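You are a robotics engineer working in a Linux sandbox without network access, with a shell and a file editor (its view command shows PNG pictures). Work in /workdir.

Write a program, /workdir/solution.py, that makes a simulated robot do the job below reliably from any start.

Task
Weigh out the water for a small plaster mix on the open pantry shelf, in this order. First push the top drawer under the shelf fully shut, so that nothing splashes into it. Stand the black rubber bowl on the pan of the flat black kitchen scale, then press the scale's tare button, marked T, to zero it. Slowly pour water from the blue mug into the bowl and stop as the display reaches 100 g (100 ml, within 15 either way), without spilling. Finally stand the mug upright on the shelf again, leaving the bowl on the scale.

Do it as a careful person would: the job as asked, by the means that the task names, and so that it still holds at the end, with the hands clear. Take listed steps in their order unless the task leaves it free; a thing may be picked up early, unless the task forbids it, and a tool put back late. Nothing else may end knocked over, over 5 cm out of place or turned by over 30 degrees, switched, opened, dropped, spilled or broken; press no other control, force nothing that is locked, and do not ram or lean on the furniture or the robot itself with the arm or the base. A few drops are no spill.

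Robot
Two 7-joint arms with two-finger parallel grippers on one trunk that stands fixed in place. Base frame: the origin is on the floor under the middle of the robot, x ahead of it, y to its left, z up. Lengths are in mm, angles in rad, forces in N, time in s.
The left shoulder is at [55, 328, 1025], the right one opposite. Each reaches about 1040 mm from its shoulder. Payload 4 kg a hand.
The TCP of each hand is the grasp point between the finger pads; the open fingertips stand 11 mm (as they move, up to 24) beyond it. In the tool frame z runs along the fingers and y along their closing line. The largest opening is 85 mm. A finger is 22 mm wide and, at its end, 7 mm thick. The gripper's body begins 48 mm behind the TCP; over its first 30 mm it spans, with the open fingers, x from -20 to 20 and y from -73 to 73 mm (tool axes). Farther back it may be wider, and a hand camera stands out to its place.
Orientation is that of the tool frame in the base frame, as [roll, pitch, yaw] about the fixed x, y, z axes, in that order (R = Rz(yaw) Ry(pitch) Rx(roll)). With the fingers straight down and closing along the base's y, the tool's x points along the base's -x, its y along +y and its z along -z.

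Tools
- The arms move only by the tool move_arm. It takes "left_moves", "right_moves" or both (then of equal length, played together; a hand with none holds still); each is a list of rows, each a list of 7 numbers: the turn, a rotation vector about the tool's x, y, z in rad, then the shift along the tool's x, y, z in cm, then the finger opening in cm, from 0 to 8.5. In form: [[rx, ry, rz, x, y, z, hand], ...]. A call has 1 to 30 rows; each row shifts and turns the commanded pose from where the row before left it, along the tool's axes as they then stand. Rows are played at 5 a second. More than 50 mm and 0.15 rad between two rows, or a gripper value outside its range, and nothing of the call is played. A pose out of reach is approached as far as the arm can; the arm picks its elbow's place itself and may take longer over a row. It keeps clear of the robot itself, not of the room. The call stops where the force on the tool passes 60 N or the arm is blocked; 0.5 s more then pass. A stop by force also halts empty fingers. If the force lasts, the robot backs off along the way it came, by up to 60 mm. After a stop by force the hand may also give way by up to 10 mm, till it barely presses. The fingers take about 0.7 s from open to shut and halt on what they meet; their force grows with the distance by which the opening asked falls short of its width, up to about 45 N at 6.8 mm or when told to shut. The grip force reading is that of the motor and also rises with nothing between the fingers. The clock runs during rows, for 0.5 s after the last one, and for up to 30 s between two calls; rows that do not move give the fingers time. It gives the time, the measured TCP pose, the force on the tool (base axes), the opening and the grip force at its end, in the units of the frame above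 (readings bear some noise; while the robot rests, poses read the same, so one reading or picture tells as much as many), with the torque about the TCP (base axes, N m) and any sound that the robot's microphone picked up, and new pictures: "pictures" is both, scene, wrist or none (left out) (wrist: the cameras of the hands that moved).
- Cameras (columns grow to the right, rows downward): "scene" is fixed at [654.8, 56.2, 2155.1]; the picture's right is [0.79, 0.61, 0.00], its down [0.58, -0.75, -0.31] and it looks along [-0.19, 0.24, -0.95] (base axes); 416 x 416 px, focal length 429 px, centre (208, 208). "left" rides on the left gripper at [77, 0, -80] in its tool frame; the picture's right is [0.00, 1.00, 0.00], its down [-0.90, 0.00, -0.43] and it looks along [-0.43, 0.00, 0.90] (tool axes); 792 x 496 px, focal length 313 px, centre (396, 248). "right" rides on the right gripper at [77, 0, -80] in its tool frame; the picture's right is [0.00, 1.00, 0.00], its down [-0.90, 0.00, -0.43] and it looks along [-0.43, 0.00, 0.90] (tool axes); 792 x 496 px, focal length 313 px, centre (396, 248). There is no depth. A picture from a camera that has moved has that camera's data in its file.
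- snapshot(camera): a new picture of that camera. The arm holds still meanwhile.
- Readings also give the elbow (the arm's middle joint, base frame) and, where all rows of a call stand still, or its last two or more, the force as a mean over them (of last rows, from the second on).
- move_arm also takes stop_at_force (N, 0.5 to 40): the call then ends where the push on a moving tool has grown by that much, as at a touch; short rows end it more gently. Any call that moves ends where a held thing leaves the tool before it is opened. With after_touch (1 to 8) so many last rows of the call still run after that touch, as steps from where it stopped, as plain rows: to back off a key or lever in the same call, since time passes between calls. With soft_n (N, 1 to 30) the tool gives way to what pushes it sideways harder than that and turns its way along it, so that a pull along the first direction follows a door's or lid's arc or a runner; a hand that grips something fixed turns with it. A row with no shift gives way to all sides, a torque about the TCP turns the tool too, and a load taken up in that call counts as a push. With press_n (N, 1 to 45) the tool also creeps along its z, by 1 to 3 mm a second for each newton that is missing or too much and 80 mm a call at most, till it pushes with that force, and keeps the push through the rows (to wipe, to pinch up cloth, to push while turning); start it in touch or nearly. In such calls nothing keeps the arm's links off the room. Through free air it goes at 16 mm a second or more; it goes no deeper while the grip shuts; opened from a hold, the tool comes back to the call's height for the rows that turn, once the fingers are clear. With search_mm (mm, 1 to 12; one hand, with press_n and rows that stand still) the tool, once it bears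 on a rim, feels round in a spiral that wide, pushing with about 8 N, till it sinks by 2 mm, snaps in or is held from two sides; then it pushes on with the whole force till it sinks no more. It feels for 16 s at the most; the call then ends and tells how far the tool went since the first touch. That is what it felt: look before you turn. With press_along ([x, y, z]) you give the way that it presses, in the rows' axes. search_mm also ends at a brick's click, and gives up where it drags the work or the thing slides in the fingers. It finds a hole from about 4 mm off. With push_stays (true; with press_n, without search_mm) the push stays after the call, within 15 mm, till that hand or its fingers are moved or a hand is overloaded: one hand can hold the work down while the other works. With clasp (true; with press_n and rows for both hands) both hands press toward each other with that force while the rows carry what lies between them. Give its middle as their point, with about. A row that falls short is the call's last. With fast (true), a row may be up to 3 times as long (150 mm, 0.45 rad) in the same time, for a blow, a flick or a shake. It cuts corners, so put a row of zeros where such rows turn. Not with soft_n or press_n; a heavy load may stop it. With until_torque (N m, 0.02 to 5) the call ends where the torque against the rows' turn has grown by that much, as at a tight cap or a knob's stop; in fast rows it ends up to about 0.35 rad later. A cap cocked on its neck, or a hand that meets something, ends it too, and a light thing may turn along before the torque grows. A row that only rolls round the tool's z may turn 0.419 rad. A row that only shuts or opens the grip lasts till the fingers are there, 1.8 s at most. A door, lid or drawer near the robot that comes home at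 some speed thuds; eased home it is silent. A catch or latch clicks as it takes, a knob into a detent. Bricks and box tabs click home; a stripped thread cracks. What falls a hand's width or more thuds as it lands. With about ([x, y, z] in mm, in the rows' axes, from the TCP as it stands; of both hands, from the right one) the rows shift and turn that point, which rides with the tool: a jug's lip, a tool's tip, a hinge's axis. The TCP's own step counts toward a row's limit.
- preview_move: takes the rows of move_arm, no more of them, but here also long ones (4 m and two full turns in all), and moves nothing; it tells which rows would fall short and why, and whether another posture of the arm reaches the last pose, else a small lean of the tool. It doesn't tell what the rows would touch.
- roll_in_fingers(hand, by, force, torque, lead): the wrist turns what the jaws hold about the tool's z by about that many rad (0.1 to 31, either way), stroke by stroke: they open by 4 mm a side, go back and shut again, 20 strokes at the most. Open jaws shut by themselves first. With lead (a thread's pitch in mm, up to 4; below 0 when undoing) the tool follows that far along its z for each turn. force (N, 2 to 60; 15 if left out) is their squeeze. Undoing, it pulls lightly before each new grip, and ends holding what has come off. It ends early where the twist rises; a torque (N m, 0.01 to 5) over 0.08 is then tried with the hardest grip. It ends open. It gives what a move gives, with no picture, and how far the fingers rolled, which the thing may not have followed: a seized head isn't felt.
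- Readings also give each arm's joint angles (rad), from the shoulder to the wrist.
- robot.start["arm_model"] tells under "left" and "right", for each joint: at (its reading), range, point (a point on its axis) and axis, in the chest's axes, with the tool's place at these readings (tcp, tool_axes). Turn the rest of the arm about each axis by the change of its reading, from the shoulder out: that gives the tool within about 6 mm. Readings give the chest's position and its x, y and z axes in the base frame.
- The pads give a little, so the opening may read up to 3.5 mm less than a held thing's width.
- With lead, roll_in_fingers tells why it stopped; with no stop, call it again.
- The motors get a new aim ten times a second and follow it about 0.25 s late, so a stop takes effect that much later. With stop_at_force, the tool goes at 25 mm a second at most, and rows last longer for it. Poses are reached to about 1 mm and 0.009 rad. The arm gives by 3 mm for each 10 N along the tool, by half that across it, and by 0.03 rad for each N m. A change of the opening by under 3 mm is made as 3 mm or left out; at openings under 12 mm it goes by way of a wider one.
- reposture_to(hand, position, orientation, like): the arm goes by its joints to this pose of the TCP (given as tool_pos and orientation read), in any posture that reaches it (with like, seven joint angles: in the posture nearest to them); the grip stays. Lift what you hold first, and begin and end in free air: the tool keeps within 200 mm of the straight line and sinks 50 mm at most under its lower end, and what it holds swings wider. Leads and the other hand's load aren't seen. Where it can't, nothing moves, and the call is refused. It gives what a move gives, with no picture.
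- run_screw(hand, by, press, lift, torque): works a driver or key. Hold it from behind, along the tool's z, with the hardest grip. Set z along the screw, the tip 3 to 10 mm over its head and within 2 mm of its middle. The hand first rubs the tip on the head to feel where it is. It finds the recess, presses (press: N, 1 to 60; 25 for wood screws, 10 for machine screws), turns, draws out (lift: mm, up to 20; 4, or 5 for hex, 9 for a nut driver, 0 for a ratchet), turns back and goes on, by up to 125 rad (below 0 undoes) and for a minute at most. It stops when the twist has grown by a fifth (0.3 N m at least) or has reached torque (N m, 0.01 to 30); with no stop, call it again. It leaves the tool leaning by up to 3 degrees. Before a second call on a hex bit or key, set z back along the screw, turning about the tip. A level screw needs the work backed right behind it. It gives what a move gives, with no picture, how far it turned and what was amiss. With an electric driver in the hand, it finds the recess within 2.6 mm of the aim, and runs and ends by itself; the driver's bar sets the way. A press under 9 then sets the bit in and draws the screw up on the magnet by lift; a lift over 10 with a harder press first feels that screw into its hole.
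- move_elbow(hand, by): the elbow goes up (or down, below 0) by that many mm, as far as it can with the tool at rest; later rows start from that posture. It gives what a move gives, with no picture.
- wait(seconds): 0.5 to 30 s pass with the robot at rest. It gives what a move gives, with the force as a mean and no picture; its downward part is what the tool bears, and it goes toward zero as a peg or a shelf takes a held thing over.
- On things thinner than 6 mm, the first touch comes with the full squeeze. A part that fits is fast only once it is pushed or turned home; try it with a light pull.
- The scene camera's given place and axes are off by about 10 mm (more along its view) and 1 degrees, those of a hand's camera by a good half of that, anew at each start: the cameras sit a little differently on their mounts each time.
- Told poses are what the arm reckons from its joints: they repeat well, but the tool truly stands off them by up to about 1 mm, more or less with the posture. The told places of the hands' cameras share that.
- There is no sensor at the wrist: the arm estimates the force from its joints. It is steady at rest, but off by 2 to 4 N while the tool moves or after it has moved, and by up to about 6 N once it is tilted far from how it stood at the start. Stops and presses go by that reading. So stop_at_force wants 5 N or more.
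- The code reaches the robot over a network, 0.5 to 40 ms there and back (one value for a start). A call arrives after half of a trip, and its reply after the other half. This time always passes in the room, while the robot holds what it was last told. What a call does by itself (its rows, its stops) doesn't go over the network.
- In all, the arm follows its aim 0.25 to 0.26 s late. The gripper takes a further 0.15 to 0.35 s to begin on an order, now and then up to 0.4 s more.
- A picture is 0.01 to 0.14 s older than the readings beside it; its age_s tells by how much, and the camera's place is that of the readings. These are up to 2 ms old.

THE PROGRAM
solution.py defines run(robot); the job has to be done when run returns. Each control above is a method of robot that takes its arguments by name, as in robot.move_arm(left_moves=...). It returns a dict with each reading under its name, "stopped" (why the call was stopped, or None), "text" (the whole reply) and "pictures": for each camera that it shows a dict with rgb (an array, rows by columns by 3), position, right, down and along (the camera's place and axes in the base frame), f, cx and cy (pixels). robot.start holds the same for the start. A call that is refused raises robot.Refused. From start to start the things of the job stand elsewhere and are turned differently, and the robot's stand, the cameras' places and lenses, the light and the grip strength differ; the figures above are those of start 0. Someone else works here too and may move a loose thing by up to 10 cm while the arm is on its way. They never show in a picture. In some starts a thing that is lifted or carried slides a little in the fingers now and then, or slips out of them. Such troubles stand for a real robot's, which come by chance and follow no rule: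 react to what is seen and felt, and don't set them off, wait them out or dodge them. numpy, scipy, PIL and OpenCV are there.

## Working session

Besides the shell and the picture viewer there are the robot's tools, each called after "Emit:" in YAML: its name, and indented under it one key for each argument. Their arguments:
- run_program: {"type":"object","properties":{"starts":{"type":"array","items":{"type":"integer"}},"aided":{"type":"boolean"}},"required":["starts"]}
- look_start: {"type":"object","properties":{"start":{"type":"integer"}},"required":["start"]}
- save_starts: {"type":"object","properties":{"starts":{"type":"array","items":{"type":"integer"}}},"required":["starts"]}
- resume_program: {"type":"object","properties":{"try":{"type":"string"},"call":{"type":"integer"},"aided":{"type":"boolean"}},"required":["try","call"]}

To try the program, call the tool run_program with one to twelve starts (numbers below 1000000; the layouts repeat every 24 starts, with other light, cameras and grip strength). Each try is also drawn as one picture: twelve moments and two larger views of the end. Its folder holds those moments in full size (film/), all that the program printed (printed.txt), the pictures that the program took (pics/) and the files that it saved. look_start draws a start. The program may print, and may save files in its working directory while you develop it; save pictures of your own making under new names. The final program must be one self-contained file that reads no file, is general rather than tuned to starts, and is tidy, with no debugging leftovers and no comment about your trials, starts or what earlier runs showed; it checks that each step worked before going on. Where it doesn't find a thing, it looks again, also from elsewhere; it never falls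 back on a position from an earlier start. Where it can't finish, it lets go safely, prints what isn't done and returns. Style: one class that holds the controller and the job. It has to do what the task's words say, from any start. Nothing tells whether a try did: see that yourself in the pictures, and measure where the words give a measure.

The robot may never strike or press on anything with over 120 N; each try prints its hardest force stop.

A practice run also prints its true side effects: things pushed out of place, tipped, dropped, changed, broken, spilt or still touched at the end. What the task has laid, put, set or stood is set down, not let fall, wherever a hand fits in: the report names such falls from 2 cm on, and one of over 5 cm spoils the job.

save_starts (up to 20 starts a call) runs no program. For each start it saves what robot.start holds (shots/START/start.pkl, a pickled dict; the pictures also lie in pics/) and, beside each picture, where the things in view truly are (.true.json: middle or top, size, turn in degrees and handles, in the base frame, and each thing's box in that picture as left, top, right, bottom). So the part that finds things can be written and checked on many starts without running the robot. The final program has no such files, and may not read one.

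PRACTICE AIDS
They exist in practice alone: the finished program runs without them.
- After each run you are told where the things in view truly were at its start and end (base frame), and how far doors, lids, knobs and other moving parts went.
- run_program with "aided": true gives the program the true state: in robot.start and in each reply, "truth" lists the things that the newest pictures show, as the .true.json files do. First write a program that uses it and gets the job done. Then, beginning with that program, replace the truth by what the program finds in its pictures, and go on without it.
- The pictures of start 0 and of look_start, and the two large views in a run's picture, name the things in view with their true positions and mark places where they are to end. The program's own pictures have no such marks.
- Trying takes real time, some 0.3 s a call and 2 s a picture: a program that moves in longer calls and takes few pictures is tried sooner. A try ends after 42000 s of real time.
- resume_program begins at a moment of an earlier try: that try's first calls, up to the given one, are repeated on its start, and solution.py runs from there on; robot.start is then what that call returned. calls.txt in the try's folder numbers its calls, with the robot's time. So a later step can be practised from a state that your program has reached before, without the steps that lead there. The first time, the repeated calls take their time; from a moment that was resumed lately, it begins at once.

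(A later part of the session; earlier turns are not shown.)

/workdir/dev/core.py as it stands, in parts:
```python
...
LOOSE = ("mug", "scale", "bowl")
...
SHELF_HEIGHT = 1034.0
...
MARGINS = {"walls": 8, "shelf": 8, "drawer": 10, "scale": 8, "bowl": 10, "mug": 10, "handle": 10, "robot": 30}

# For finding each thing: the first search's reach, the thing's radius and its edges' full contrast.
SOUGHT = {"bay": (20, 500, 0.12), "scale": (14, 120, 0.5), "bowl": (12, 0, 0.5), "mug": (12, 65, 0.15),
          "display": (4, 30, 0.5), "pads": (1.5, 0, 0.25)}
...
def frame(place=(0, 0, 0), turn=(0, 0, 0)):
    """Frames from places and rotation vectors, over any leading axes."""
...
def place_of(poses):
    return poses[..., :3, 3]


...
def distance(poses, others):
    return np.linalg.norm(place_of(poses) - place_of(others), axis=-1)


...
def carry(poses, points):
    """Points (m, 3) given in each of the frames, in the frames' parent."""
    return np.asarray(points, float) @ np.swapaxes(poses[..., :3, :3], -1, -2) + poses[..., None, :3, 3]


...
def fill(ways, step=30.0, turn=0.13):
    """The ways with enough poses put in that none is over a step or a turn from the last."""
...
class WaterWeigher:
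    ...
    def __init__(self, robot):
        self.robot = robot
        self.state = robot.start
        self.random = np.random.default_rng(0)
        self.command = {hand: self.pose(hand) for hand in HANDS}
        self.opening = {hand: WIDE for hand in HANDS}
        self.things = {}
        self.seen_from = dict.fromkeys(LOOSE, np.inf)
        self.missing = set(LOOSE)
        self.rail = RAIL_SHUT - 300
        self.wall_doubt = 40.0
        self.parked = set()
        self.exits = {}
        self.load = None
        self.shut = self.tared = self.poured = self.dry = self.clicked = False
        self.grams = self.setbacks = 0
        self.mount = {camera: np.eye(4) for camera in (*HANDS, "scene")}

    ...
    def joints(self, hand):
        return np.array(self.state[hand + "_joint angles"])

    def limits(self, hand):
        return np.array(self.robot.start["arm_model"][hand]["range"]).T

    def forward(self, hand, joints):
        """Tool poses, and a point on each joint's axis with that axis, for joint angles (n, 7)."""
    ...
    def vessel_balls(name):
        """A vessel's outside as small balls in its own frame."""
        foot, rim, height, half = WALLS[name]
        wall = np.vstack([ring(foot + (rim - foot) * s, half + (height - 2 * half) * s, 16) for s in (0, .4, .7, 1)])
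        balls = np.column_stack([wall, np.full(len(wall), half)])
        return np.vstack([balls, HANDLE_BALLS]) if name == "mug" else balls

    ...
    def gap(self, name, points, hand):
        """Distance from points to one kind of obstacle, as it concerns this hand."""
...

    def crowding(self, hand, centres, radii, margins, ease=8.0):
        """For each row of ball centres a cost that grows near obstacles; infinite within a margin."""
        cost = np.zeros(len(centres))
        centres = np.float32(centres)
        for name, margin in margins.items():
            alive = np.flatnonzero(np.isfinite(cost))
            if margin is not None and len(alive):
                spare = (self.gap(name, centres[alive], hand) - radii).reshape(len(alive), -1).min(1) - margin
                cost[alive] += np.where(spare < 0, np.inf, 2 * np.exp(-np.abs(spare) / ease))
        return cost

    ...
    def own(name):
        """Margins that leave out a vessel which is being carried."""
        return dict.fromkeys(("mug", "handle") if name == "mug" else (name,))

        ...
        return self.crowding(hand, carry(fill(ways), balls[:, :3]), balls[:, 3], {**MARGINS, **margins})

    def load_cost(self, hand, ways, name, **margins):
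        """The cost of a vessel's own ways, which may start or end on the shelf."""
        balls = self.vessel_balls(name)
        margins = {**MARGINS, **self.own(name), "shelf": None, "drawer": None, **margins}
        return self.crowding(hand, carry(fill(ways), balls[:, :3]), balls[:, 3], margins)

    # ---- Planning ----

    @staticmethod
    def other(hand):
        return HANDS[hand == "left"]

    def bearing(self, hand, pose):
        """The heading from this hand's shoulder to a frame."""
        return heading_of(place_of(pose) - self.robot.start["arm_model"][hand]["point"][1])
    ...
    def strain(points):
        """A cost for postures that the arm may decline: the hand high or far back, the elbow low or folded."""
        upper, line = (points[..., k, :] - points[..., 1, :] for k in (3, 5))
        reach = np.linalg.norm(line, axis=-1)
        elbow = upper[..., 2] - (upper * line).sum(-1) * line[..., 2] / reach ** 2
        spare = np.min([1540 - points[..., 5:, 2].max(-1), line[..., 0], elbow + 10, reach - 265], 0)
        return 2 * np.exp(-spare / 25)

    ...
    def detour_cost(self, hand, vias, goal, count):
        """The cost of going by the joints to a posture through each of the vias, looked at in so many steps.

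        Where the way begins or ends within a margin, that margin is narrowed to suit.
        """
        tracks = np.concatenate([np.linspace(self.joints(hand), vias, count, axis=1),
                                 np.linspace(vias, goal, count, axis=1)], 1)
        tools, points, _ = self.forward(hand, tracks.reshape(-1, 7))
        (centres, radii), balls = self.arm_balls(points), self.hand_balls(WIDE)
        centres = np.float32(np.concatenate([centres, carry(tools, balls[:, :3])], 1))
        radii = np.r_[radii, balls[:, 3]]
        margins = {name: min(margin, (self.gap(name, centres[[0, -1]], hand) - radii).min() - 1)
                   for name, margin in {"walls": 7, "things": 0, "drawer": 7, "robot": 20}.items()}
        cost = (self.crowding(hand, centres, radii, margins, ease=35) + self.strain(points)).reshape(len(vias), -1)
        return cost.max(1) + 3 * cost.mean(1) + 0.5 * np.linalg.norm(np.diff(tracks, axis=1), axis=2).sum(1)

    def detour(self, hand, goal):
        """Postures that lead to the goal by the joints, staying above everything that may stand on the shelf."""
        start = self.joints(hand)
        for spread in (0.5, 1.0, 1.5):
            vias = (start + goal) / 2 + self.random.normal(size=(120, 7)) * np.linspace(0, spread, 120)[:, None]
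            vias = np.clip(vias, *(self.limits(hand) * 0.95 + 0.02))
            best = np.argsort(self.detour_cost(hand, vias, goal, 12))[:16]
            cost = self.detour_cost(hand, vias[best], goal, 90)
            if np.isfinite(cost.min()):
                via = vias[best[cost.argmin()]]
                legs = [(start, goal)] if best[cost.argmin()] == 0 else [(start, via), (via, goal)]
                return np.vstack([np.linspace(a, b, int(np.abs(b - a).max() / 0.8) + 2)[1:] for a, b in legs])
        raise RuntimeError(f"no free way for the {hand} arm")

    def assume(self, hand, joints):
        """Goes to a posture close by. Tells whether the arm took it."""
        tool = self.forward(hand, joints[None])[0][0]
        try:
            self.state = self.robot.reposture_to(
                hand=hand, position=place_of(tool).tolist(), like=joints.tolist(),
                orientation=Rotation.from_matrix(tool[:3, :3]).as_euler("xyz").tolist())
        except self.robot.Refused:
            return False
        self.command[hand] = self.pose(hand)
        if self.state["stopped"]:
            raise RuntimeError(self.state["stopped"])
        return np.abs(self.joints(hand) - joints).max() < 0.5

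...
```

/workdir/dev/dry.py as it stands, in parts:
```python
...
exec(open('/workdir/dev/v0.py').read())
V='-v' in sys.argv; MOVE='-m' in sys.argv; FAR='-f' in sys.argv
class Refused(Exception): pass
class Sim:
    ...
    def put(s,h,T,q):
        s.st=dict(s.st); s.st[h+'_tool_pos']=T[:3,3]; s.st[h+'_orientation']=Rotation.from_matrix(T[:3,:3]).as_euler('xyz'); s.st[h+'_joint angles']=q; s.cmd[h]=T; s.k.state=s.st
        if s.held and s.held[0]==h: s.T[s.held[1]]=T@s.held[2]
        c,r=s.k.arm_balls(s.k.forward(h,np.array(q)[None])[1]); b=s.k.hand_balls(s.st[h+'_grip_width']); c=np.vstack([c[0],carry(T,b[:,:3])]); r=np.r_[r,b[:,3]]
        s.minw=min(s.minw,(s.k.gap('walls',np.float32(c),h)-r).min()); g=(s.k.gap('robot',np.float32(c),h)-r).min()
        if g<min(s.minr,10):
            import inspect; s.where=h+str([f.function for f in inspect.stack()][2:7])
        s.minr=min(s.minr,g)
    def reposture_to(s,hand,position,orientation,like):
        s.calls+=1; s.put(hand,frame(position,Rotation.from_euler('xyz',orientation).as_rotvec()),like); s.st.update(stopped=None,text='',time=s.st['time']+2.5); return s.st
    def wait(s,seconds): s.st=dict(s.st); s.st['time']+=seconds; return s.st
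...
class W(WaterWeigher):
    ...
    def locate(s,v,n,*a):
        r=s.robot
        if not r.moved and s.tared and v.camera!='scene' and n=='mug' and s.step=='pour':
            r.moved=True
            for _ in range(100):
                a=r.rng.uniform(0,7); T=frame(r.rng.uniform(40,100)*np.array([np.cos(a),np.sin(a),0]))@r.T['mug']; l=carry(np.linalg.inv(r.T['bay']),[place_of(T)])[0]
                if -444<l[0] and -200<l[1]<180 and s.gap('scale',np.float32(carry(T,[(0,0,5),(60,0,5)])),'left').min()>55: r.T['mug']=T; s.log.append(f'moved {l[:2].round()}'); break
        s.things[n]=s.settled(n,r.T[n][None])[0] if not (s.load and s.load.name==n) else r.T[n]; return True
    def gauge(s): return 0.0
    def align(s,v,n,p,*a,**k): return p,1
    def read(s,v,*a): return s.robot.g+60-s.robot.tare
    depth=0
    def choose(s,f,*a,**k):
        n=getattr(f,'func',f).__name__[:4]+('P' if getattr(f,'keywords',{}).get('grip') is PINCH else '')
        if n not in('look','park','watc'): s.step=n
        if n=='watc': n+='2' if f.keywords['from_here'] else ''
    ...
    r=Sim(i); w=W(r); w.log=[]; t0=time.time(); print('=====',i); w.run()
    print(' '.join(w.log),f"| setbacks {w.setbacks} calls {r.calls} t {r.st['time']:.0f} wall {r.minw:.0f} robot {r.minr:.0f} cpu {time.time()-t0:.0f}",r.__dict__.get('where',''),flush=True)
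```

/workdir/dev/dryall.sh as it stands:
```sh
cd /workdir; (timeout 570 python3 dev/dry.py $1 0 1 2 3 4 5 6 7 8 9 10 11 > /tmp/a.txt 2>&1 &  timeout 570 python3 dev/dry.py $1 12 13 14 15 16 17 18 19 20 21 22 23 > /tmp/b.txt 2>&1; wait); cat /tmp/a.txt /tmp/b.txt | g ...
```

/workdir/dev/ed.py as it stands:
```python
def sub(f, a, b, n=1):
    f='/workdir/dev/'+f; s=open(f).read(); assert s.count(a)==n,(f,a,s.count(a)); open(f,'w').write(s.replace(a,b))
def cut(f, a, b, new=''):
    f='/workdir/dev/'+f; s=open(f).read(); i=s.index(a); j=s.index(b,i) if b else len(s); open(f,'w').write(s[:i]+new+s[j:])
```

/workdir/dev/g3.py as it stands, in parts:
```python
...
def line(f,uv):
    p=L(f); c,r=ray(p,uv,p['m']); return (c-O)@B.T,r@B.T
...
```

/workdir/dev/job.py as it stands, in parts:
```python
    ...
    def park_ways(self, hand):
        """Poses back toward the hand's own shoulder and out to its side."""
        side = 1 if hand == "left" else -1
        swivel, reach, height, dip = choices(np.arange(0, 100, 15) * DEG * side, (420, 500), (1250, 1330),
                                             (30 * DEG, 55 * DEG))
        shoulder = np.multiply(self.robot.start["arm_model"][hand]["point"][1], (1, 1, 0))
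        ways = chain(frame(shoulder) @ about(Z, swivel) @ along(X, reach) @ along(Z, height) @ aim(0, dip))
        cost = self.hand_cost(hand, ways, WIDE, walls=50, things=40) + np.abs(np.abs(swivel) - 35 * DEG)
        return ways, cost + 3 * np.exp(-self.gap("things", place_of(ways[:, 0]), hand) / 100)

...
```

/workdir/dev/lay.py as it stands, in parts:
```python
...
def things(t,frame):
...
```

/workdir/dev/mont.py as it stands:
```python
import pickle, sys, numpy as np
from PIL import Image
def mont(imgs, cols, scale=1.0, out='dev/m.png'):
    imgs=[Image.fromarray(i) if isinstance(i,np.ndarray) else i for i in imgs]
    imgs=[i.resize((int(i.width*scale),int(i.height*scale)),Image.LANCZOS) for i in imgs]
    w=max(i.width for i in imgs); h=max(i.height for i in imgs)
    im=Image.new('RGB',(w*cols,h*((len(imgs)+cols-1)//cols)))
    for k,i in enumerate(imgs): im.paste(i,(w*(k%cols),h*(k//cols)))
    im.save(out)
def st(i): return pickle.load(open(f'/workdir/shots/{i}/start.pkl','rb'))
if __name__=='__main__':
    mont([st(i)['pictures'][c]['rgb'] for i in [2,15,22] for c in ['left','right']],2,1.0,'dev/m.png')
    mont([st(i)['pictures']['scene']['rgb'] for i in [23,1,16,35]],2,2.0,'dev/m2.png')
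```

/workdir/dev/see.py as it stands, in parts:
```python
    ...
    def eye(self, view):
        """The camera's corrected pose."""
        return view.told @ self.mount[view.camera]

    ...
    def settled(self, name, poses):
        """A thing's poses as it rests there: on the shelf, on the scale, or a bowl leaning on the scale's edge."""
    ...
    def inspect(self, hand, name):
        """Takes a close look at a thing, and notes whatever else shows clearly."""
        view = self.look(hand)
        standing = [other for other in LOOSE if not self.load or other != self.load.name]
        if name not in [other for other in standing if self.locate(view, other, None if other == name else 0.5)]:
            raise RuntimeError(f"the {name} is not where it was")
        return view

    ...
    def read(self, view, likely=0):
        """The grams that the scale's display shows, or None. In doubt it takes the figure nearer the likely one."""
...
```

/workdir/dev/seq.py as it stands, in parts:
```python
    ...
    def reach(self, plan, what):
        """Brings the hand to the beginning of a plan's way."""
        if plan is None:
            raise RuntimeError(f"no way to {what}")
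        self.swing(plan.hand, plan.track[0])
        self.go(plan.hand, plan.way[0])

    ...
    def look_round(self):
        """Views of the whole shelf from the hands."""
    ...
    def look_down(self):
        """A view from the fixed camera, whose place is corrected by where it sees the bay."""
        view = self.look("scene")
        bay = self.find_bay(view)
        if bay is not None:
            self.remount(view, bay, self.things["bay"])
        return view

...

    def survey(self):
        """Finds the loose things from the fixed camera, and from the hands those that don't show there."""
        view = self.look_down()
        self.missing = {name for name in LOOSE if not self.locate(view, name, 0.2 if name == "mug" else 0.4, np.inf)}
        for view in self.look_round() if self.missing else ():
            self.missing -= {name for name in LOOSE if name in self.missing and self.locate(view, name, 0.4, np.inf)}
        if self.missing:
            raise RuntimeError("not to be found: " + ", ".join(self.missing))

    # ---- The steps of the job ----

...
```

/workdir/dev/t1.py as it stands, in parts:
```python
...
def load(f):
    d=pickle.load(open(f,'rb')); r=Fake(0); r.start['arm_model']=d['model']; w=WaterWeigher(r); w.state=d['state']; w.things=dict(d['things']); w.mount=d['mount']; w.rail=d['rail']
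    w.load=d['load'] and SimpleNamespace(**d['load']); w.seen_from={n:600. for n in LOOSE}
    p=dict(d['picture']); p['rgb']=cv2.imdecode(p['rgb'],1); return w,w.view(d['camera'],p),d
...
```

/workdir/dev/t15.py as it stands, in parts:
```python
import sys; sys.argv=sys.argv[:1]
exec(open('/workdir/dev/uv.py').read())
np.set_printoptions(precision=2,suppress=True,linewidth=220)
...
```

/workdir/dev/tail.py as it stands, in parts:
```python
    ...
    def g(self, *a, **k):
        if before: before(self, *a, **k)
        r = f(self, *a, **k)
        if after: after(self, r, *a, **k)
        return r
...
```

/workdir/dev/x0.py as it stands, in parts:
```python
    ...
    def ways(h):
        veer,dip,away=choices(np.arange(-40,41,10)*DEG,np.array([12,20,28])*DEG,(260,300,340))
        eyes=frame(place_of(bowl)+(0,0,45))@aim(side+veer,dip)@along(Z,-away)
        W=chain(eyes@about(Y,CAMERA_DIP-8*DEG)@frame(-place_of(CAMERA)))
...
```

```bash
cd /workdir; cat dev/uv.py; cat > dev/t16.py <<'EOF'
import sys; sys.argv=sys.argv[:1]
exec(open('/workdir/dev/uv.py').read())
np.set_printoptions(precision=2,suppress=True,linewidth=220)
for run,key in (('029_start102',-0.72),('029_start100',-0.69),('029_start106',-0.84)):
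    L=[eval(l) for l in open(f'/workdir/runs/{run}/rep.txt')]
    k=[i for i,r in enumerate(L) if abs(r[3][1]-key)<.006 and np.abs(np.subtract(r[3],r[4])).max()>.3][0]
    for r in L[k-2:k+6]: print(run,r[0],np.array(r[2]),np.array(r[3]),np.array(r[4]))
    print()
EOF
python3 dev/t16.py
```

```text
import sys; A=sys.argv[1:]; sys.argv=sys.argv[:1]
exec(open('/workdir/dev/vv.py').read().replace("v.T=lay.things(d['truth'],frame)","v.T={}"))
if A and A[0].isdigit():
    ims=[]
    for a in A[2:]:
        run,ns=a.split(':')
        for n in ns.split(','):
            w,v=load(run,int(n))
            ims.append(label(bright(v.rgb,.7),f'{run}:{n}'))
    mont(ims,int(A[0]),float(A[1]),'/workdir/dev/m.png')
029_start102 left [ 0.68  0.52  0.39  1.06 -0.31  0.82  0.17] [ 0.   -0.24  0.16  1.82  0.08  1.1   0.14] [ 0.02 -0.24  0.17  1.82  0.09  1.1   0.13]
029_start102 left [ 0.02 -0.24  0.17  1.82  0.09  1.1   0.13] [-0.65 -0.21  0.11  1.62  0.06  0.68 -0.04] [-0.63 -0.2   0.13  1.62  0.07  0.68 -0.05]
029_start102 left [-0.63 -0.2   0.13  1.62  0.07  0.68 -0.05] [-0.44 -0.72 -0.49  1.46  0.34  0.12  0.26] [ 0.9  -0.33 -0.42  1.46  1.95  1.08 -0.46]
029_start102 left [ 0.9  -0.33 -0.42  1.46  1.95  1.08 -0.46] [ 0.75 -0.14 -0.2   1.62  1.33  0.72 -0.27] [ 0.75 -0.14 -0.21  1.62  1.34  0.72 -0.27]
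029_start102 left [ 0.75 -0.14 -0.21  1.62  1.34  0.72 -0.27] [ 0.61  0.04  0.02  1.79  0.72  0.37 -0.08] [ 0.59  0.04  0.    1.78  0.73  0.37 -0.1 ]
029_start102 left [ 0.59  0.04  0.    1.78  0.73  0.37 -0.1 ] [ 0.1   0.34 -0.32  1.54  0.28  0.25  0.24] [ 0.1   0.34 -0.31  1.54  0.27  0.25  0.25]
029_start102 left [ 0.1   0.34 -0.31  1.54  0.27  0.25  0.25] [-0.41  0.64 -0.66  1.29 -0.16  0.13  0.57] [-0.42  0.65 -0.68  1.29 -0.07  0.14  0.49]
029_start102 right [ 0.65 -0.5   0.84  1.9  -1.98 -0.82  2.17] [ 0.51 -0.56  0.59  1.92 -1.96 -0.28  2.1 ] [ 0.57 -0.57  0.6   1.91 -1.9  -0.33  2.05]

029_start100 left [-1.36 -0.23 -0.4   1.8  -0.47  1.23  0.77] [-1.66 -0.24 -0.58  1.6  -0.5   0.74  0.41] [-1.58 -0.23 -0.54  1.6  -0.45  0.73  0.38]
029_start100 right [ 0.81  0.43  0.17  1.24  0.06  0.62 -0.17] [ 0.13 -0.13 -0.09  1.37  0.07  0.47  0.06] [ 0.14 -0.13 -0.07  1.36  0.07  0.47  0.06]
029_start100 right [ 0.14 -0.13 -0.07  1.36  0.07  0.47  0.06] [-0.56 -0.69 -0.34  1.5   0.09  0.31  0.28] [ 0.3  -0.5  -0.36  1.5   1.48  0.85 -0.63]
029_start100 right [ 0.3  -0.5  -0.36  1.5   1.48  0.85 -0.63] [-0.1  -0.4  -0.21  1.81  1.12  0.76 -0.48] [-0.12 -0.4  -0.22  1.81  1.11  0.76 -0.48]
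029_start100 right [-0.12 -0.4  -0.22  1.81  1.11  0.76 -0.48] [-0.51 -0.31 -0.06  2.12  0.76  0.68 -0.34] [-0.51 -0.31 -0.07  2.12  0.77  0.68 -0.35]
029_start100 right [-0.51 -0.31 -0.07  2.12  0.77  0.68 -0.35] [-0.92 -0.19  0.09  1.86  0.1   0.42 -0.1 ] [-0.87 -0.19  0.13  1.86  0.15  0.42 -0.14]

029_start106 left [-0.58 -0.2  -1.2   1.39  0.5   0.52  0.46] [-1.    0.39 -1.47  1.54  0.33  0.57  0.67] [-1.    0.38 -1.46  1.54  0.31  0.56  0.68]
029_start106 left [-1.    0.38 -1.46  1.54  0.31  0.56  0.68] [-1.44  0.99 -1.75  1.68  0.17  0.63  0.87] [-1.44  0.98 -1.74  1.69  0.14  0.63  0.89]
029_start106 right [ 0.66 -0.5   0.84  1.9  -1.97 -0.83  2.17] [ 0.74 -0.84  0.55  1.85 -1.45 -0.3   1.84] [-0.04 -0.52  0.57  1.85 -1.72  0.45  1.72]
029_start106 right [-0.04 -0.52  0.57  1.85 -1.72  0.45  1.72] [ 0.48 -0.49  0.63  2.04 -1.71  0.69  1.82] [ 0.44 -0.48  0.61  2.04 -1.71  0.73  1.81]
029_start106 right [ 0.44 -0.48  0.61  2.04 -1.71  0.73  1.81] [ 0.78  0.22  0.71  1.86 -1.71  0.69  1.85] [ 0.74  0.22  0.66  1.86 -1.71  0.67  1.86]
029_start106 left [-1.43  0.98 -1.74  1.67  0.15  0.64  0.88] [-1.69  0.8  -1.71  1.86 -0.56  0.97  0.98] [-1.69  0.81 -1.72  1.86 -0.55  0.97  0.97]
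029_start106 left [-1.69  0.81 -1.72  1.86 -0.55  0.97  0.97] [-1.95  0.63 -1.68  2.05 -1.26  1.3   1.09] [-1.95  0.62 -1.67  2.05 -1.27  1.32  1.09]
029_start106 left [-1.95  0.62 -1.67  2.05 -1.27  1.32  1.09] [-2.21  0.45 -1.65  2.24 -1.97  1.63  1.19] [-2.21  0.46 -1.66  2.24 -1.97  1.62  1.19]
```

```bash
cd /workdir; for n in core see job seq; do cp dev/$n.py dev/${n}_v5.py; done; cat > /tmp/e.py <<'EOF'
exec(open('/workdir/dev/ed.py').read())
import inspect; print(inspect.getsource(sub) if False else open('/workdir/dev/ed.py').read())
EOF
python3 /tmp/e.py; cat dev/v0.py; cat dev/lay.py
```

```text
def sub(f, a, b, n=1):
    f='/workdir/dev/'+f; s=open(f).read(); assert s.count(a)==n,(f,a,s.count(a)); open(f,'w').write(s.replace(a,b))
def cut(f, a, b, new=''):
    f='/workdir/dev/'+f; s=open(f).read(); i=s.index(a); j=s.index(b,i) if b else len(s); open(f,'w').write(s[:i]+new+s[j:])

import sys,time,pickle,json; sys.path.insert(0,'/workdir/dev')
import lay
from mont import mont
exec(''.join(open(f'/workdir/dev/{n}.py').read() for n in ('core','see','job','seq')))
np.set_printoptions(precision=1, suppress=True, linewidth=200)
class Fake:
    def __init__(s,i): s.start=pickle.load(open(f'/workdir/shots/{i}/start.pkl','rb'))
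def draw(w,view,rgb,items,z=2,mask=None):
    im=np.array(rgb)
    if mask: im=np.where(np.isnan(w.feature(view,mask))[...,None],im*0.6+(60,0,0),im).astype(np.uint8)
    im=cv2.resize(im,None,fx=z,fy=z,interpolation=cv2.INTER_CUBIC)
    for name,pose in items:
        m,n,s,_=w.trace(view,name,pose[None])
        for p,q in zip(m[0],n[0]):
            if np.isfinite(p).all() and np.isfinite(q).all() and np.abs(p).max()<5000:
                p=(p+.5)*z-.5; cv2.line(im,tuple(np.int32(p*16)),tuple(np.int32((p+q*4)*16)),(255,255,0),1,cv2.LINE_AA,4)
    return im
def err(a,b):
    d=np.linalg.inv(a)@b; return np.r_[d[:3,3],np.degrees(turn_of(d))]
def oldpic(f):
    j=json.load(open(f[:-4]+'.json')); j['rgb']=cv2.imread(f)[...,::-1].copy(); return j
def oldview(w,f,width=85.2):
    p=oldpic(f); cam=f.split('_')[-1][:-4]; w.state=dict(w.state)
    if cam!='scene':
        axes=np.transpose([p['right'],p['down'],p['along']]); T=frame(p['position'],Rotation.from_matrix(axes).as_rotvec())@np.linalg.inv(CAMERA)
        w.state[cam+'_tool_pos']=T[:3,3]; w.state[cam+'_orientation']=Rotation.from_matrix(T[:3,:3]).as_euler('xyz'); w.state[cam+'_grip_width']=width
    v=w.view(cam,p)
    if cam!='scene': v.robot=[b for b in v.robot if len(b)>1]
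    return v,p['rgb']
def pads(w,v):
    hand=v.camera; tool=v.told@np.linalg.inv(CAMERA); w.mount[hand]=np.eye(4)
    P=v.told@frame(np.column_stack(choices(np.arange(-12,13,1.5),np.arange(-12,13,1.5),np.arange(-20,21,2.5))))@np.linalg.inv(CAMERA)
    p,s=w.search(v,'pads',P)
    p,q=w.align(v,'pads',p,(4,4,6,.005,.005,.005),pivot=p@CAMERA,reach=1.6)
    w.mount[hand]=np.linalg.inv(v.told)@tool@np.linalg.inv(p)@v.told
    return s,q,tool
import pickle, json, numpy as np
def truth(i):
    t={}
    for j in (i%24,i%24+24):
        for c in ['scene','left','right']:
            try: t.update({x['name']:x for x in json.load(open(f'/workdir/shots/{j}/pics/000_{c}.true.json'))['things']})
            except FileNotFoundError: pass
    return t
def things(t,frame):
    out={}
    if 'top pantry drawer' in t:
        d=t['top pantry drawer']; a=-np.array(d['axis']); a/=np.linalg.norm(a); yaw=np.arctan2(a[1],a[0])-np.pi/2
        U=np.array([np.cos(yaw),np.sin(yaw),0]); c=np.array(d['handles'][0])+a*(219+d['now'])-U*13.1; c[2]=1034
        out['bay']=frame(c,(0,0,yaw))
    if 'rubber bowl' in t:
        b=t['rubber bowl']; out['bowl']=frame([*b['centre'][:2],b['foot_top_z'][0]])
    if 'mug' in t:
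        m=t['mug']; a=np.radians(m['yaw']); out['mug']=frame([m['centre'][0]-19*np.cos(a),m['centre'][1]-19*np.sin(a),m['foot_top_z'][0]],(0,0,a))
    if 'kitchen scale' in t:
        s=t['kitchen scale']; out['scale']=frame([*s['centre'][:2],1034],(0,0,np.radians(s['yaw'])))
    elif 'kitchen scale pan' in t:
        s=t['kitchen scale pan']; out['scale']=frame([*s['top'][:2],1034],(0,0,np.radians(s['yaw'])))@frame((0,-18,0))
    return out
```

```bash
cd /workdir; python3 dev/uv.py 4 1.0 029_start96:7,8 029_start100:8 029_start101:8 029_start102:8 029_start104:8 029_start106:8 029_start108:8 029_start111:8 029_start114:8 029_start115:8 029_start116:8
```

```text
(no output)
```

View /workdir/dev/m.png

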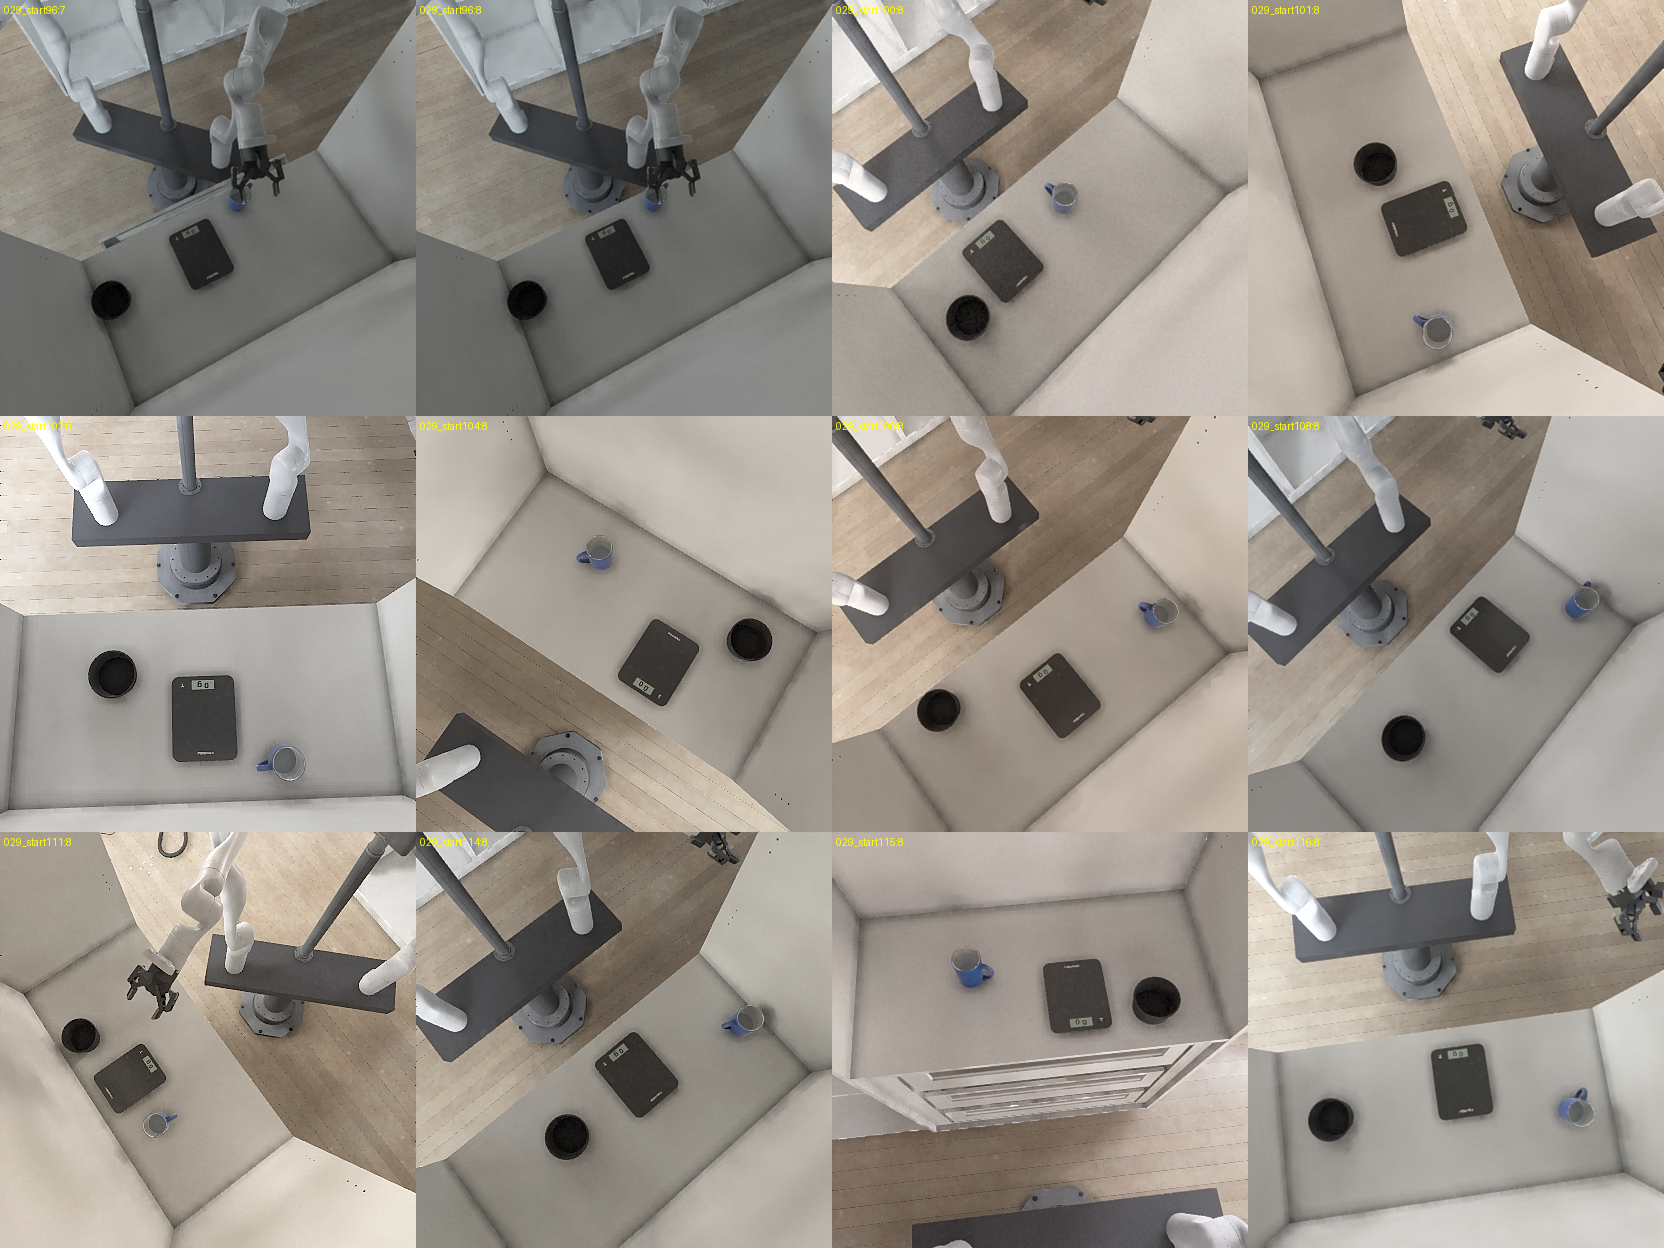

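```bash
cd /workdir; cat > /tmp/e.py <<'EOF'
exec(open('/workdir/dev/ed.py').read())
# strain
sub('core.py','''        """A cost for postures that the arm may decline: the hand high or far back, the elbow low or folded."""''',
'''        """A cost for postures that the arm may decline: the hand high or far back, the elbow low, back or folded."""''')
sub('core.py','''        spare = np.min([1540 - points[..., 5:, 2].max(-1), line[..., 0], elbow + 10, reach - 265], 0)
        return 2 * np.exp(-spare / 25)''','''        spares = [1540 - points[..., 5:, 2].max(-1), line[..., 0], elbow + 10, upper[..., 0] + 205, reach - 265]
        return 2 * np.exp(-np.min(spares, 0) / 25)''')
cut('core.py','''        start = self.joints(hand)
        for spread in (0.5''','''    def assume''','''        start, least = self.joints(hand), np.inf
        via = halfway = (start + goal) / 2
        for spread in (0.5, 1.0, 0.5, 1.5, 0.4, 0.3):
            vias = via + self.random.normal(size=(120, 7)) * np.linspace(0, spread, 120)[:, None]
            vias = np.clip(vias, *(self.limits(hand) * 0.95 + 0.02))
            vias = vias[np.argsort(self.detour_cost(hand, vias, goal, 12))[:16]]
            cost = self.detour_cost(hand, vias, goal, 90)
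            if cost.min() < least:
                via, least = vias[cost.argmin()], cost.min()
            if least < np.inf and self.strain(self.forward(hand, via[None])[1]) < 0.8:
                break
        if least == np.inf:
            raise RuntimeError(f"no free way for the {hand} arm")
        legs = [(start, goal)] if np.allclose(via, halfway) else [(start, via), (via, goal)]
        return np.vstack([np.linspace(a, b, int(np.abs(b - a).max() / 0.8) + 2)[1:] for a, b in legs])

''')
cut('core.py','''    def load_cost''','''    # ---- Planning''','''    def load_cost(self, hand, ways, name, **margins):
        """The cost of a vessel's own ways, which may start or end on the shelf, and even against a wall."""
        balls = self.vessel_balls(name)
        room = (self.gap("walls", carry(self.things[name], balls[:, :3]), hand) - balls[:, 3]).min()
        margins = {**MARGINS, **self.own(name), "shelf": None, "drawer": None, **margins}
        margins["walls"] += min(0, room - 1)
        return self.crowding(hand, carry(fill(ways), balls[:, :3]), balls[:, 3], margins)

''')
sub('job.py','''        return ways, cost + 3 * np.exp(-self.gap("things", place_of(ways[:, 0]), hand) / 100)''',
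'''        camera, tips = self.robot.start["pictures"]["scene"]["position"], place_of(ways[:, 0])
        behind = camera + (tips - camera) * (SHELF_HEIGHT - camera[2]) / (tips[:, 2:] - camera[2])
        return ways, cost + 4 * np.exp(-np.minimum(*self.gap("things", np.stack([tips, behind]), hand)) / 100)''')
sub('core.py','''        self.shut = self.tared = self.poured = self.dry = self.clicked = False''','''        self.shut = self.tared = self.poured = self.dry = self.clicked = self.stuck = False''')
sub('seq.py','''        if plan is None:
            raise RuntimeError(f"no way to {what}")''','''        self.stuck = plan is None
        if self.stuck:
            raise RuntimeError(f"no way to {what}")''')
cut('seq.py','''    def survey''','''    # ---- The steps''','''    def survey(self):
        """Finds the loose things from the fixed camera; from the hands too, if one is missing or was out of reach."""
        view = self.look_down()
        self.missing = {name for name in LOOSE if not self.locate(view, name, 0.2 if name == "mug" else 0.4, np.inf)}
        for view in self.look_round() if self.missing or self.stuck else ():
            self.missing -= {name for name in LOOSE if self.locate(view, name, 0.4, np.inf)}
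        if self.missing:
            raise RuntimeError("not to be found: " + ", ".join(self.missing))

''')
# dry: noise + strain stats
sub('dry.py',"s.calls+=1; s.put(hand,","s.strain=max(s.__dict__.get('strain',0),s.k.strain(s.k.forward(hand,np.array([like]))[1])[0]); s.calls+=1; s.put(hand,")
sub('dry.py',"s.things[n]=s.settled(n,r.T[n][None])[0] if not (s.load and s.load.name==n) else r.T[n]; return True",
"""N=np.eye(4)
        if NOISE:
            k=1 if v.camera=='scene' else .25; g=np.random.default_rng([SEED,int(r.T[n][0,3]),len(n),k==1])
            N=frame(np.r_[g.normal(size=2)*4*k,0],(0,0,g.normal()*k*(.12 if n=='mug' else .01)))
            if k==1 and n in s.things and s.seen_from[n]<900 and distance(s.things[n],r.T[n])<25: return True
            s.seen_from[n]=1100 if k==1 else 300
        s.things[n]=s.settled(n,(r.T[n]@N)[None])[0] if not (s.load and s.load.name==n) else r.T[n]; return True""")
sub('dry.py',"FAR='-f' in sys.argv","FAR='-f' in sys.argv; NOISE='-n' in sys.argv; SEED=int(time.time())")
sub('dry.py',"robot {r.minr:.0f}","robot {r.minr:.0f} strain {r.strain:.1f}")
EOF
python3 /tmp/e.py; sh dev/dryall.sh -n
```

```text
 0  pour:l6.8(5s) pour:l6.5(4s) watc:r3.7@230 carr:l5.5 | setbacks 0 calls 133 t 259 wall 79 robot 83 strain 0.5 cpu 16  
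 1  pour:l12.1 pour:l11.6 watc:r4.1@280 carr:l6.6 | setbacks 0 calls 131 t 255 wall 78 robot 71 strain 0.3 cpu 8  
 2  pour:l8.3 pour:l8.0 watc:r3.6@230 carr:l5.5 | setbacks 0 calls 127 t 241 wall 59 robot 59 strain 0.7 cpu 10  
 3  pour:l6.9 pour:l6.3 watc:r3.5@230 carr:l5.1 | setbacks 0 calls 135 t 270 wall 31 robot 61 strain 0.5 cpu 10  
 4  pour:r13.4 pour:r12.6 watc:l9.8@430 carr:r5.5 watc2:l5.1@230 | setbacks 0 calls 147 t 290 wall 12 robot 40 strain 0.6 cpu 11  
 5  pour:l8.6 pour:l8.4 watc:r4.0@280 carr:l6.6 | setbacks 0 calls 144 t 282 wall 9 robot 73 strain 0.6 cpu 11  
 6  pour:l11.7 pour:l11.3 watc:r4.4@280 carr:l7.6 | setbacks 0 calls 141 t 276 wall 24 robot 62 strain 0.6 cpu 8  
 7  pour:l7.9 pour:l7.5 watc:r3.5@230 carr:l4.8 | setbacks 0 calls 137 t 270 wall 13 robot 56 strain 0.9 cpu 10  
 8  pour:l14.2 pour:l14.0 watc:r4.2@280 carr:l5.3 | setbacks 0 calls 136 t 266 wall 13 robot 34 strain 0.7 cpu 8  
 9  pour:r9.9 pour:r9.6 watc:l5.6@350 carr:r6.0 watc2:l4.6@350 | setbacks 0 calls 139 t 264 wall 29 robot 52 strain 11.3 cpu 11  
 10  pour:NONE mug_:l7.5 mug_:l7.5 pour:l12.6 pour:l12.1 watc:r4.1@280 carr:l7.1 | setbacks 0 calls 164 t 309 wall 22 robot 71 strain 0.4 cpu 12  
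 11  pour:l14.3 pour:l14.0 watc:r4.1@280 carr:l6.5 | setbacks 0 calls 129 t 255 wall 48 robot 58 strain 0.4 cpu 8  
 12  pour:l14.2 pour:l13.4 watc:r4.1@230 carr:l8.0 | setbacks 0 calls 135 t 265 wall 34 robot 73 strain 0.8 cpu 9  
 13 setback: no free way for the right arm  pour:l7.0 pour:l6.2 watc:r3.9@280 carr:l6.2 | setbacks 1 calls 146 t 285 wall 14 robot 74 strain 0.7 cpu 14  
 14  pour:l8.5 pour:l8.2 watc:r3.5@230 carr:l6.7 | setbacks 0 calls 134 t 249 wall 21 robot 65 strain 0.4 cpu 8  
 15  pour:r11.4 pour:r11.1 watc:l8.1@430 carr:r5.5 watc2:l4.2@280 | setbacks 0 calls 131 t 249 wall 77 robot 39 strain 0.4 cpu 8  
 16  pour:r13.7 pour:r13.3 watc:l4.2@280 carr:r8.6 | setbacks 0 calls 133 t 254 wall 68 robot 70 strain 0.4 cpu 8  
 17  pour:l7.9 pour:l7.7 watc:r3.5@230 carr:l5.2 | setbacks 0 calls 143 t 280 wall 35 robot 43 strain 0.8 cpu 12  
 18  pour:l11.7 pour:l11.2 watc:r4.2@280 carr:l7.1 | setbacks 0 calls 139 t 274 wall 10 robot 73 strain 0.3 cpu 9  
 19  pour:l14.4 pour:l13.9 watc:r4.2@280 carr:l6.6 | setbacks 0 calls 134 t 259 wall 21 robot 55 strain 0.7 cpu 9  
 20  pour:l13.4 pour:l13.2 watc:r4.1@280 carr:l7.5 | setbacks 0 calls 127 t 246 wall 57 robot 66 strain 0.5 cpu 8  
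 21  pour:l11.7 pour:l11.4 watc:r4.1@280 carr:l6.0 | setbacks 0 calls 133 t 253 wall 39 robot 69 strain 0.4 cpu 8  
 22  pour:l8.1 pour:l7.7 watc:r4.0@280 carr:l5.3 | setbacks 0 calls 130 t 251 wall 81 robot 93 strain 0.6 cpu 11  
 23  pour:l6.4 pour:l6.0 watc:r3.5@230 carr:l6.5 | setbacks 0 calls 126 t 247 wall 93 robot 68 strain 0.5 cpu 13  
```

```bash
cd /workdir; cat > /tmp/e.py <<'EOF'
exec(open('/workdir/dev/ed.py').read())
sub('core.py','''    def crowding(self, hand, centres, radii, margins, ease=8.0):
        """For each row of ball centres a cost that grows near obstacles; infinite within a margin."""''',
'''    def crowding(self, hand, centres, radii, margins, ease=8.0, barred=np.inf):
        """For each row of ball centres a cost that grows near obstacles, and is above barred within a margin."""''')
sub('core.py',"np.where(spare < 0, np.inf, 2 * np.exp(-np.abs(spare) / ease))","np.where(spare < 0, barred - 10 * spare, 2 * np.exp(-np.abs(spare) / ease))")
sub('core.py','''        cost = (self.crowding(hand, centres, radii, margins, ease=35) + self.strain(points)).reshape(len(vias), -1)''',
'''        cost = (self.crowding(hand, centres, radii, margins, 35, BARRED) + self.strain(points)).reshape(len(vias), -1)''')
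sub('core.py','''
# For finding each thing''','''# The cost from which on a way is out of the question.
BARRED = 500.0

# For finding each thing''')
cut('core.py','''        start, least = self.joints(hand), np.inf''','''        legs =''','''        start = self.joints(hand)
        via = halfway = (start + goal) / 2
        for spread in (0.5, 0.5, 1.0, 0.3, 1.5, 0.5, 0.3, 1.0, 0.2):
            vias = via + self.random.normal(size=(120, 7)) * np.linspace(0, spread, 120)[:, None]
            vias = np.clip(vias, *(self.limits(hand) * 0.95 + 0.02))
            vias = np.vstack([via, vias[np.argsort(self.detour_cost(hand, vias, goal, 12))[:15]]])
            cost = self.detour_cost(hand, vias, goal, 90)
            via = vias[cost.argmin()]
            if cost.min() < BARRED and self.strain(self.forward(hand, via[None])[1]) < 0.8:
                break
        if cost.min() >= BARRED:
            raise RuntimeError(f"no free way for the {hand} arm")
''')
sub('dry.py',"    def gauge(s): return 0.0","""    def gauge(s): return 0.0
    def detour_cost(s,h,v,g,c):
        s.nd=s.__dict__.get('nd',0)+(c==90); return super().detour_cost(h,v,g,c)
    def detour(s,h,g):
        s.nd=0; r=super().detour(h,g)
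        if s.nd>2: s.log.append(f'D{s.nd}/{s.strain(s.forward(h,r)[1]).max():.1f}/{s.strain(s.forward(h,g[None])[1]).max():.1f}')
        return r""")
EOF
python3 /tmp/e.py; sed -i "s/sed 's\/draw.\*tare:\[lr\]\[0-9.\]\*\/\/; /sed 's\/[a-z]*:[lr][0-9.@]* \/\/g; /" dev/dryall.sh; cat dev/dryall.sh; sh dev/dryall.sh -n
```

```text
cd /workdir; (timeout 570 python3 dev/dry.py $1 0 1 2 3 4 5 6 7 8 9 10 11 > /tmp/a.txt 2>&1 &  timeout 570 python3 dev/dry.py $1 12 13 14 15 16 17 18 19 20 21 22 23 > /tmp/b.txt 2>&1; wait); cat /tmp/a.txt /tmp/b.txt | grep -v "display last" | uniq -c | sed 's/[a-z]*:[lr][0-9.@]* //g; s/^ *1 //' | tr '\n' ' ' | sed 's/=====/\n/g' | cut -c1-330
<string>:375: RuntimeWarning: invalid value encountered in subtract 
 0 pour:l6.8(5s) pour:l6.5(4s) | setbacks 0 calls 132 t 257 wall 78 robot 84 strain 0.5 cpu 16  
 1 | setbacks 0 calls 128 t 248 wall 82 robot 52 strain 0.4 cpu 8  
 2 D4/0.3/0.3 | setbacks 0 calls 138 t 269 wall 18 robot 57 strain 0.4 cpu 11  
 3 | setbacks 0 calls 130 t 258 wall 18 robot 63 strain 0.8 cpu 11  
 4 D4/0.5/0.3 watc2D3/0.1/0.0 | setbacks 0 calls 146 t 286 wall 11 robot 31 strain 0.6 cpu 10  
 5 D4/0.3/0.3 | setbacks 0 calls 139 t 269 wall 13 robot 75 strain 0.5 cpu 10  
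 6 D4/0.3/0.3 D4/0.7/0.0 | setbacks 0 calls 138 t 268 wall 30 robot 47 strain 0.7 cpu 9  
 7 D4/0.4/0.3 | setbacks 0 calls 133 t 262 wall 27 robot 59 strain 0.5 cpu 10  
 8 D4/0.4/0.3 | setbacks 0 calls 136 t 266 wall 33 robot 90 strain 0.7 cpu 8  
 9 D3/0.3/0.3 D3/0.2/0.0 watc2| setbacks 0 calls 141 t 272 wall 24 robot 57 strain 0.8 cpu 11  
 10 D3/0.3/0.3 D3/0.2/0.0 pour:NONE mug_mug_D3/0.1/0.1 D5/0.6/0.0 | setbacks 0 calls 169 t 322 wall 21 robot 68 strain 0.7 cpu 13  
 11 D3/0.3/0.3 D3/0.2/0.0 | setbacks 0 calls 125 t 245 wall 38 robot 62 strain 0.5 cpu 9  <string>:375: RuntimeWarning: invalid value encountered in subtract 
 12 | setbacks 0 calls 134 t 263 wall 13 robot 85 strain 0.6 cpu 9  
 13 D4/0.0/0.0 | setbacks 0 calls 141 t 274 wall 36 robot 47 strain 0.5 cpu 13  
 14 | setbacks 0 calls 138 t 261 wall 34 robot 65 strain 0.4 cpu 9  
 15 watc2| setbacks 0 calls 127 t 241 wall 82 robot 48 strain 0.4 cpu 8  
 16 D3/0.3/0.3 D3/0.2/0.0 | setbacks 0 calls 135 t 259 wall 39 robot 59 strain 0.7 cpu 9  
 17 D4/0.6/0.0 | setbacks 0 calls 144 t 282 wall 39 robot 50 strain 0.6 cpu 12  
 18 | setbacks 0 calls 134 t 262 wall 16 robot 72 strain 0.7 cpu 9  
 19 D4/0.3/0.3 | setbacks 0 calls 131 t 250 wall 50 robot 59 strain 0.7 cpu 9  
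 20 | setbacks 0 calls 127 t 246 wall 48 robot 68 strain 0.8 cpu 8  
 21 | setbacks 0 calls 134 t 257 wall 22 robot 64 strain 0.4 cpu 8  
 22 | setbacks 0 calls 131 t 253 wall 81 robot 94 strain 0.4 cpu 11  
 23 | setbacks 0 calls 126 t 247 wall 97 robot 67 strain 0.5 cpu 12  
```

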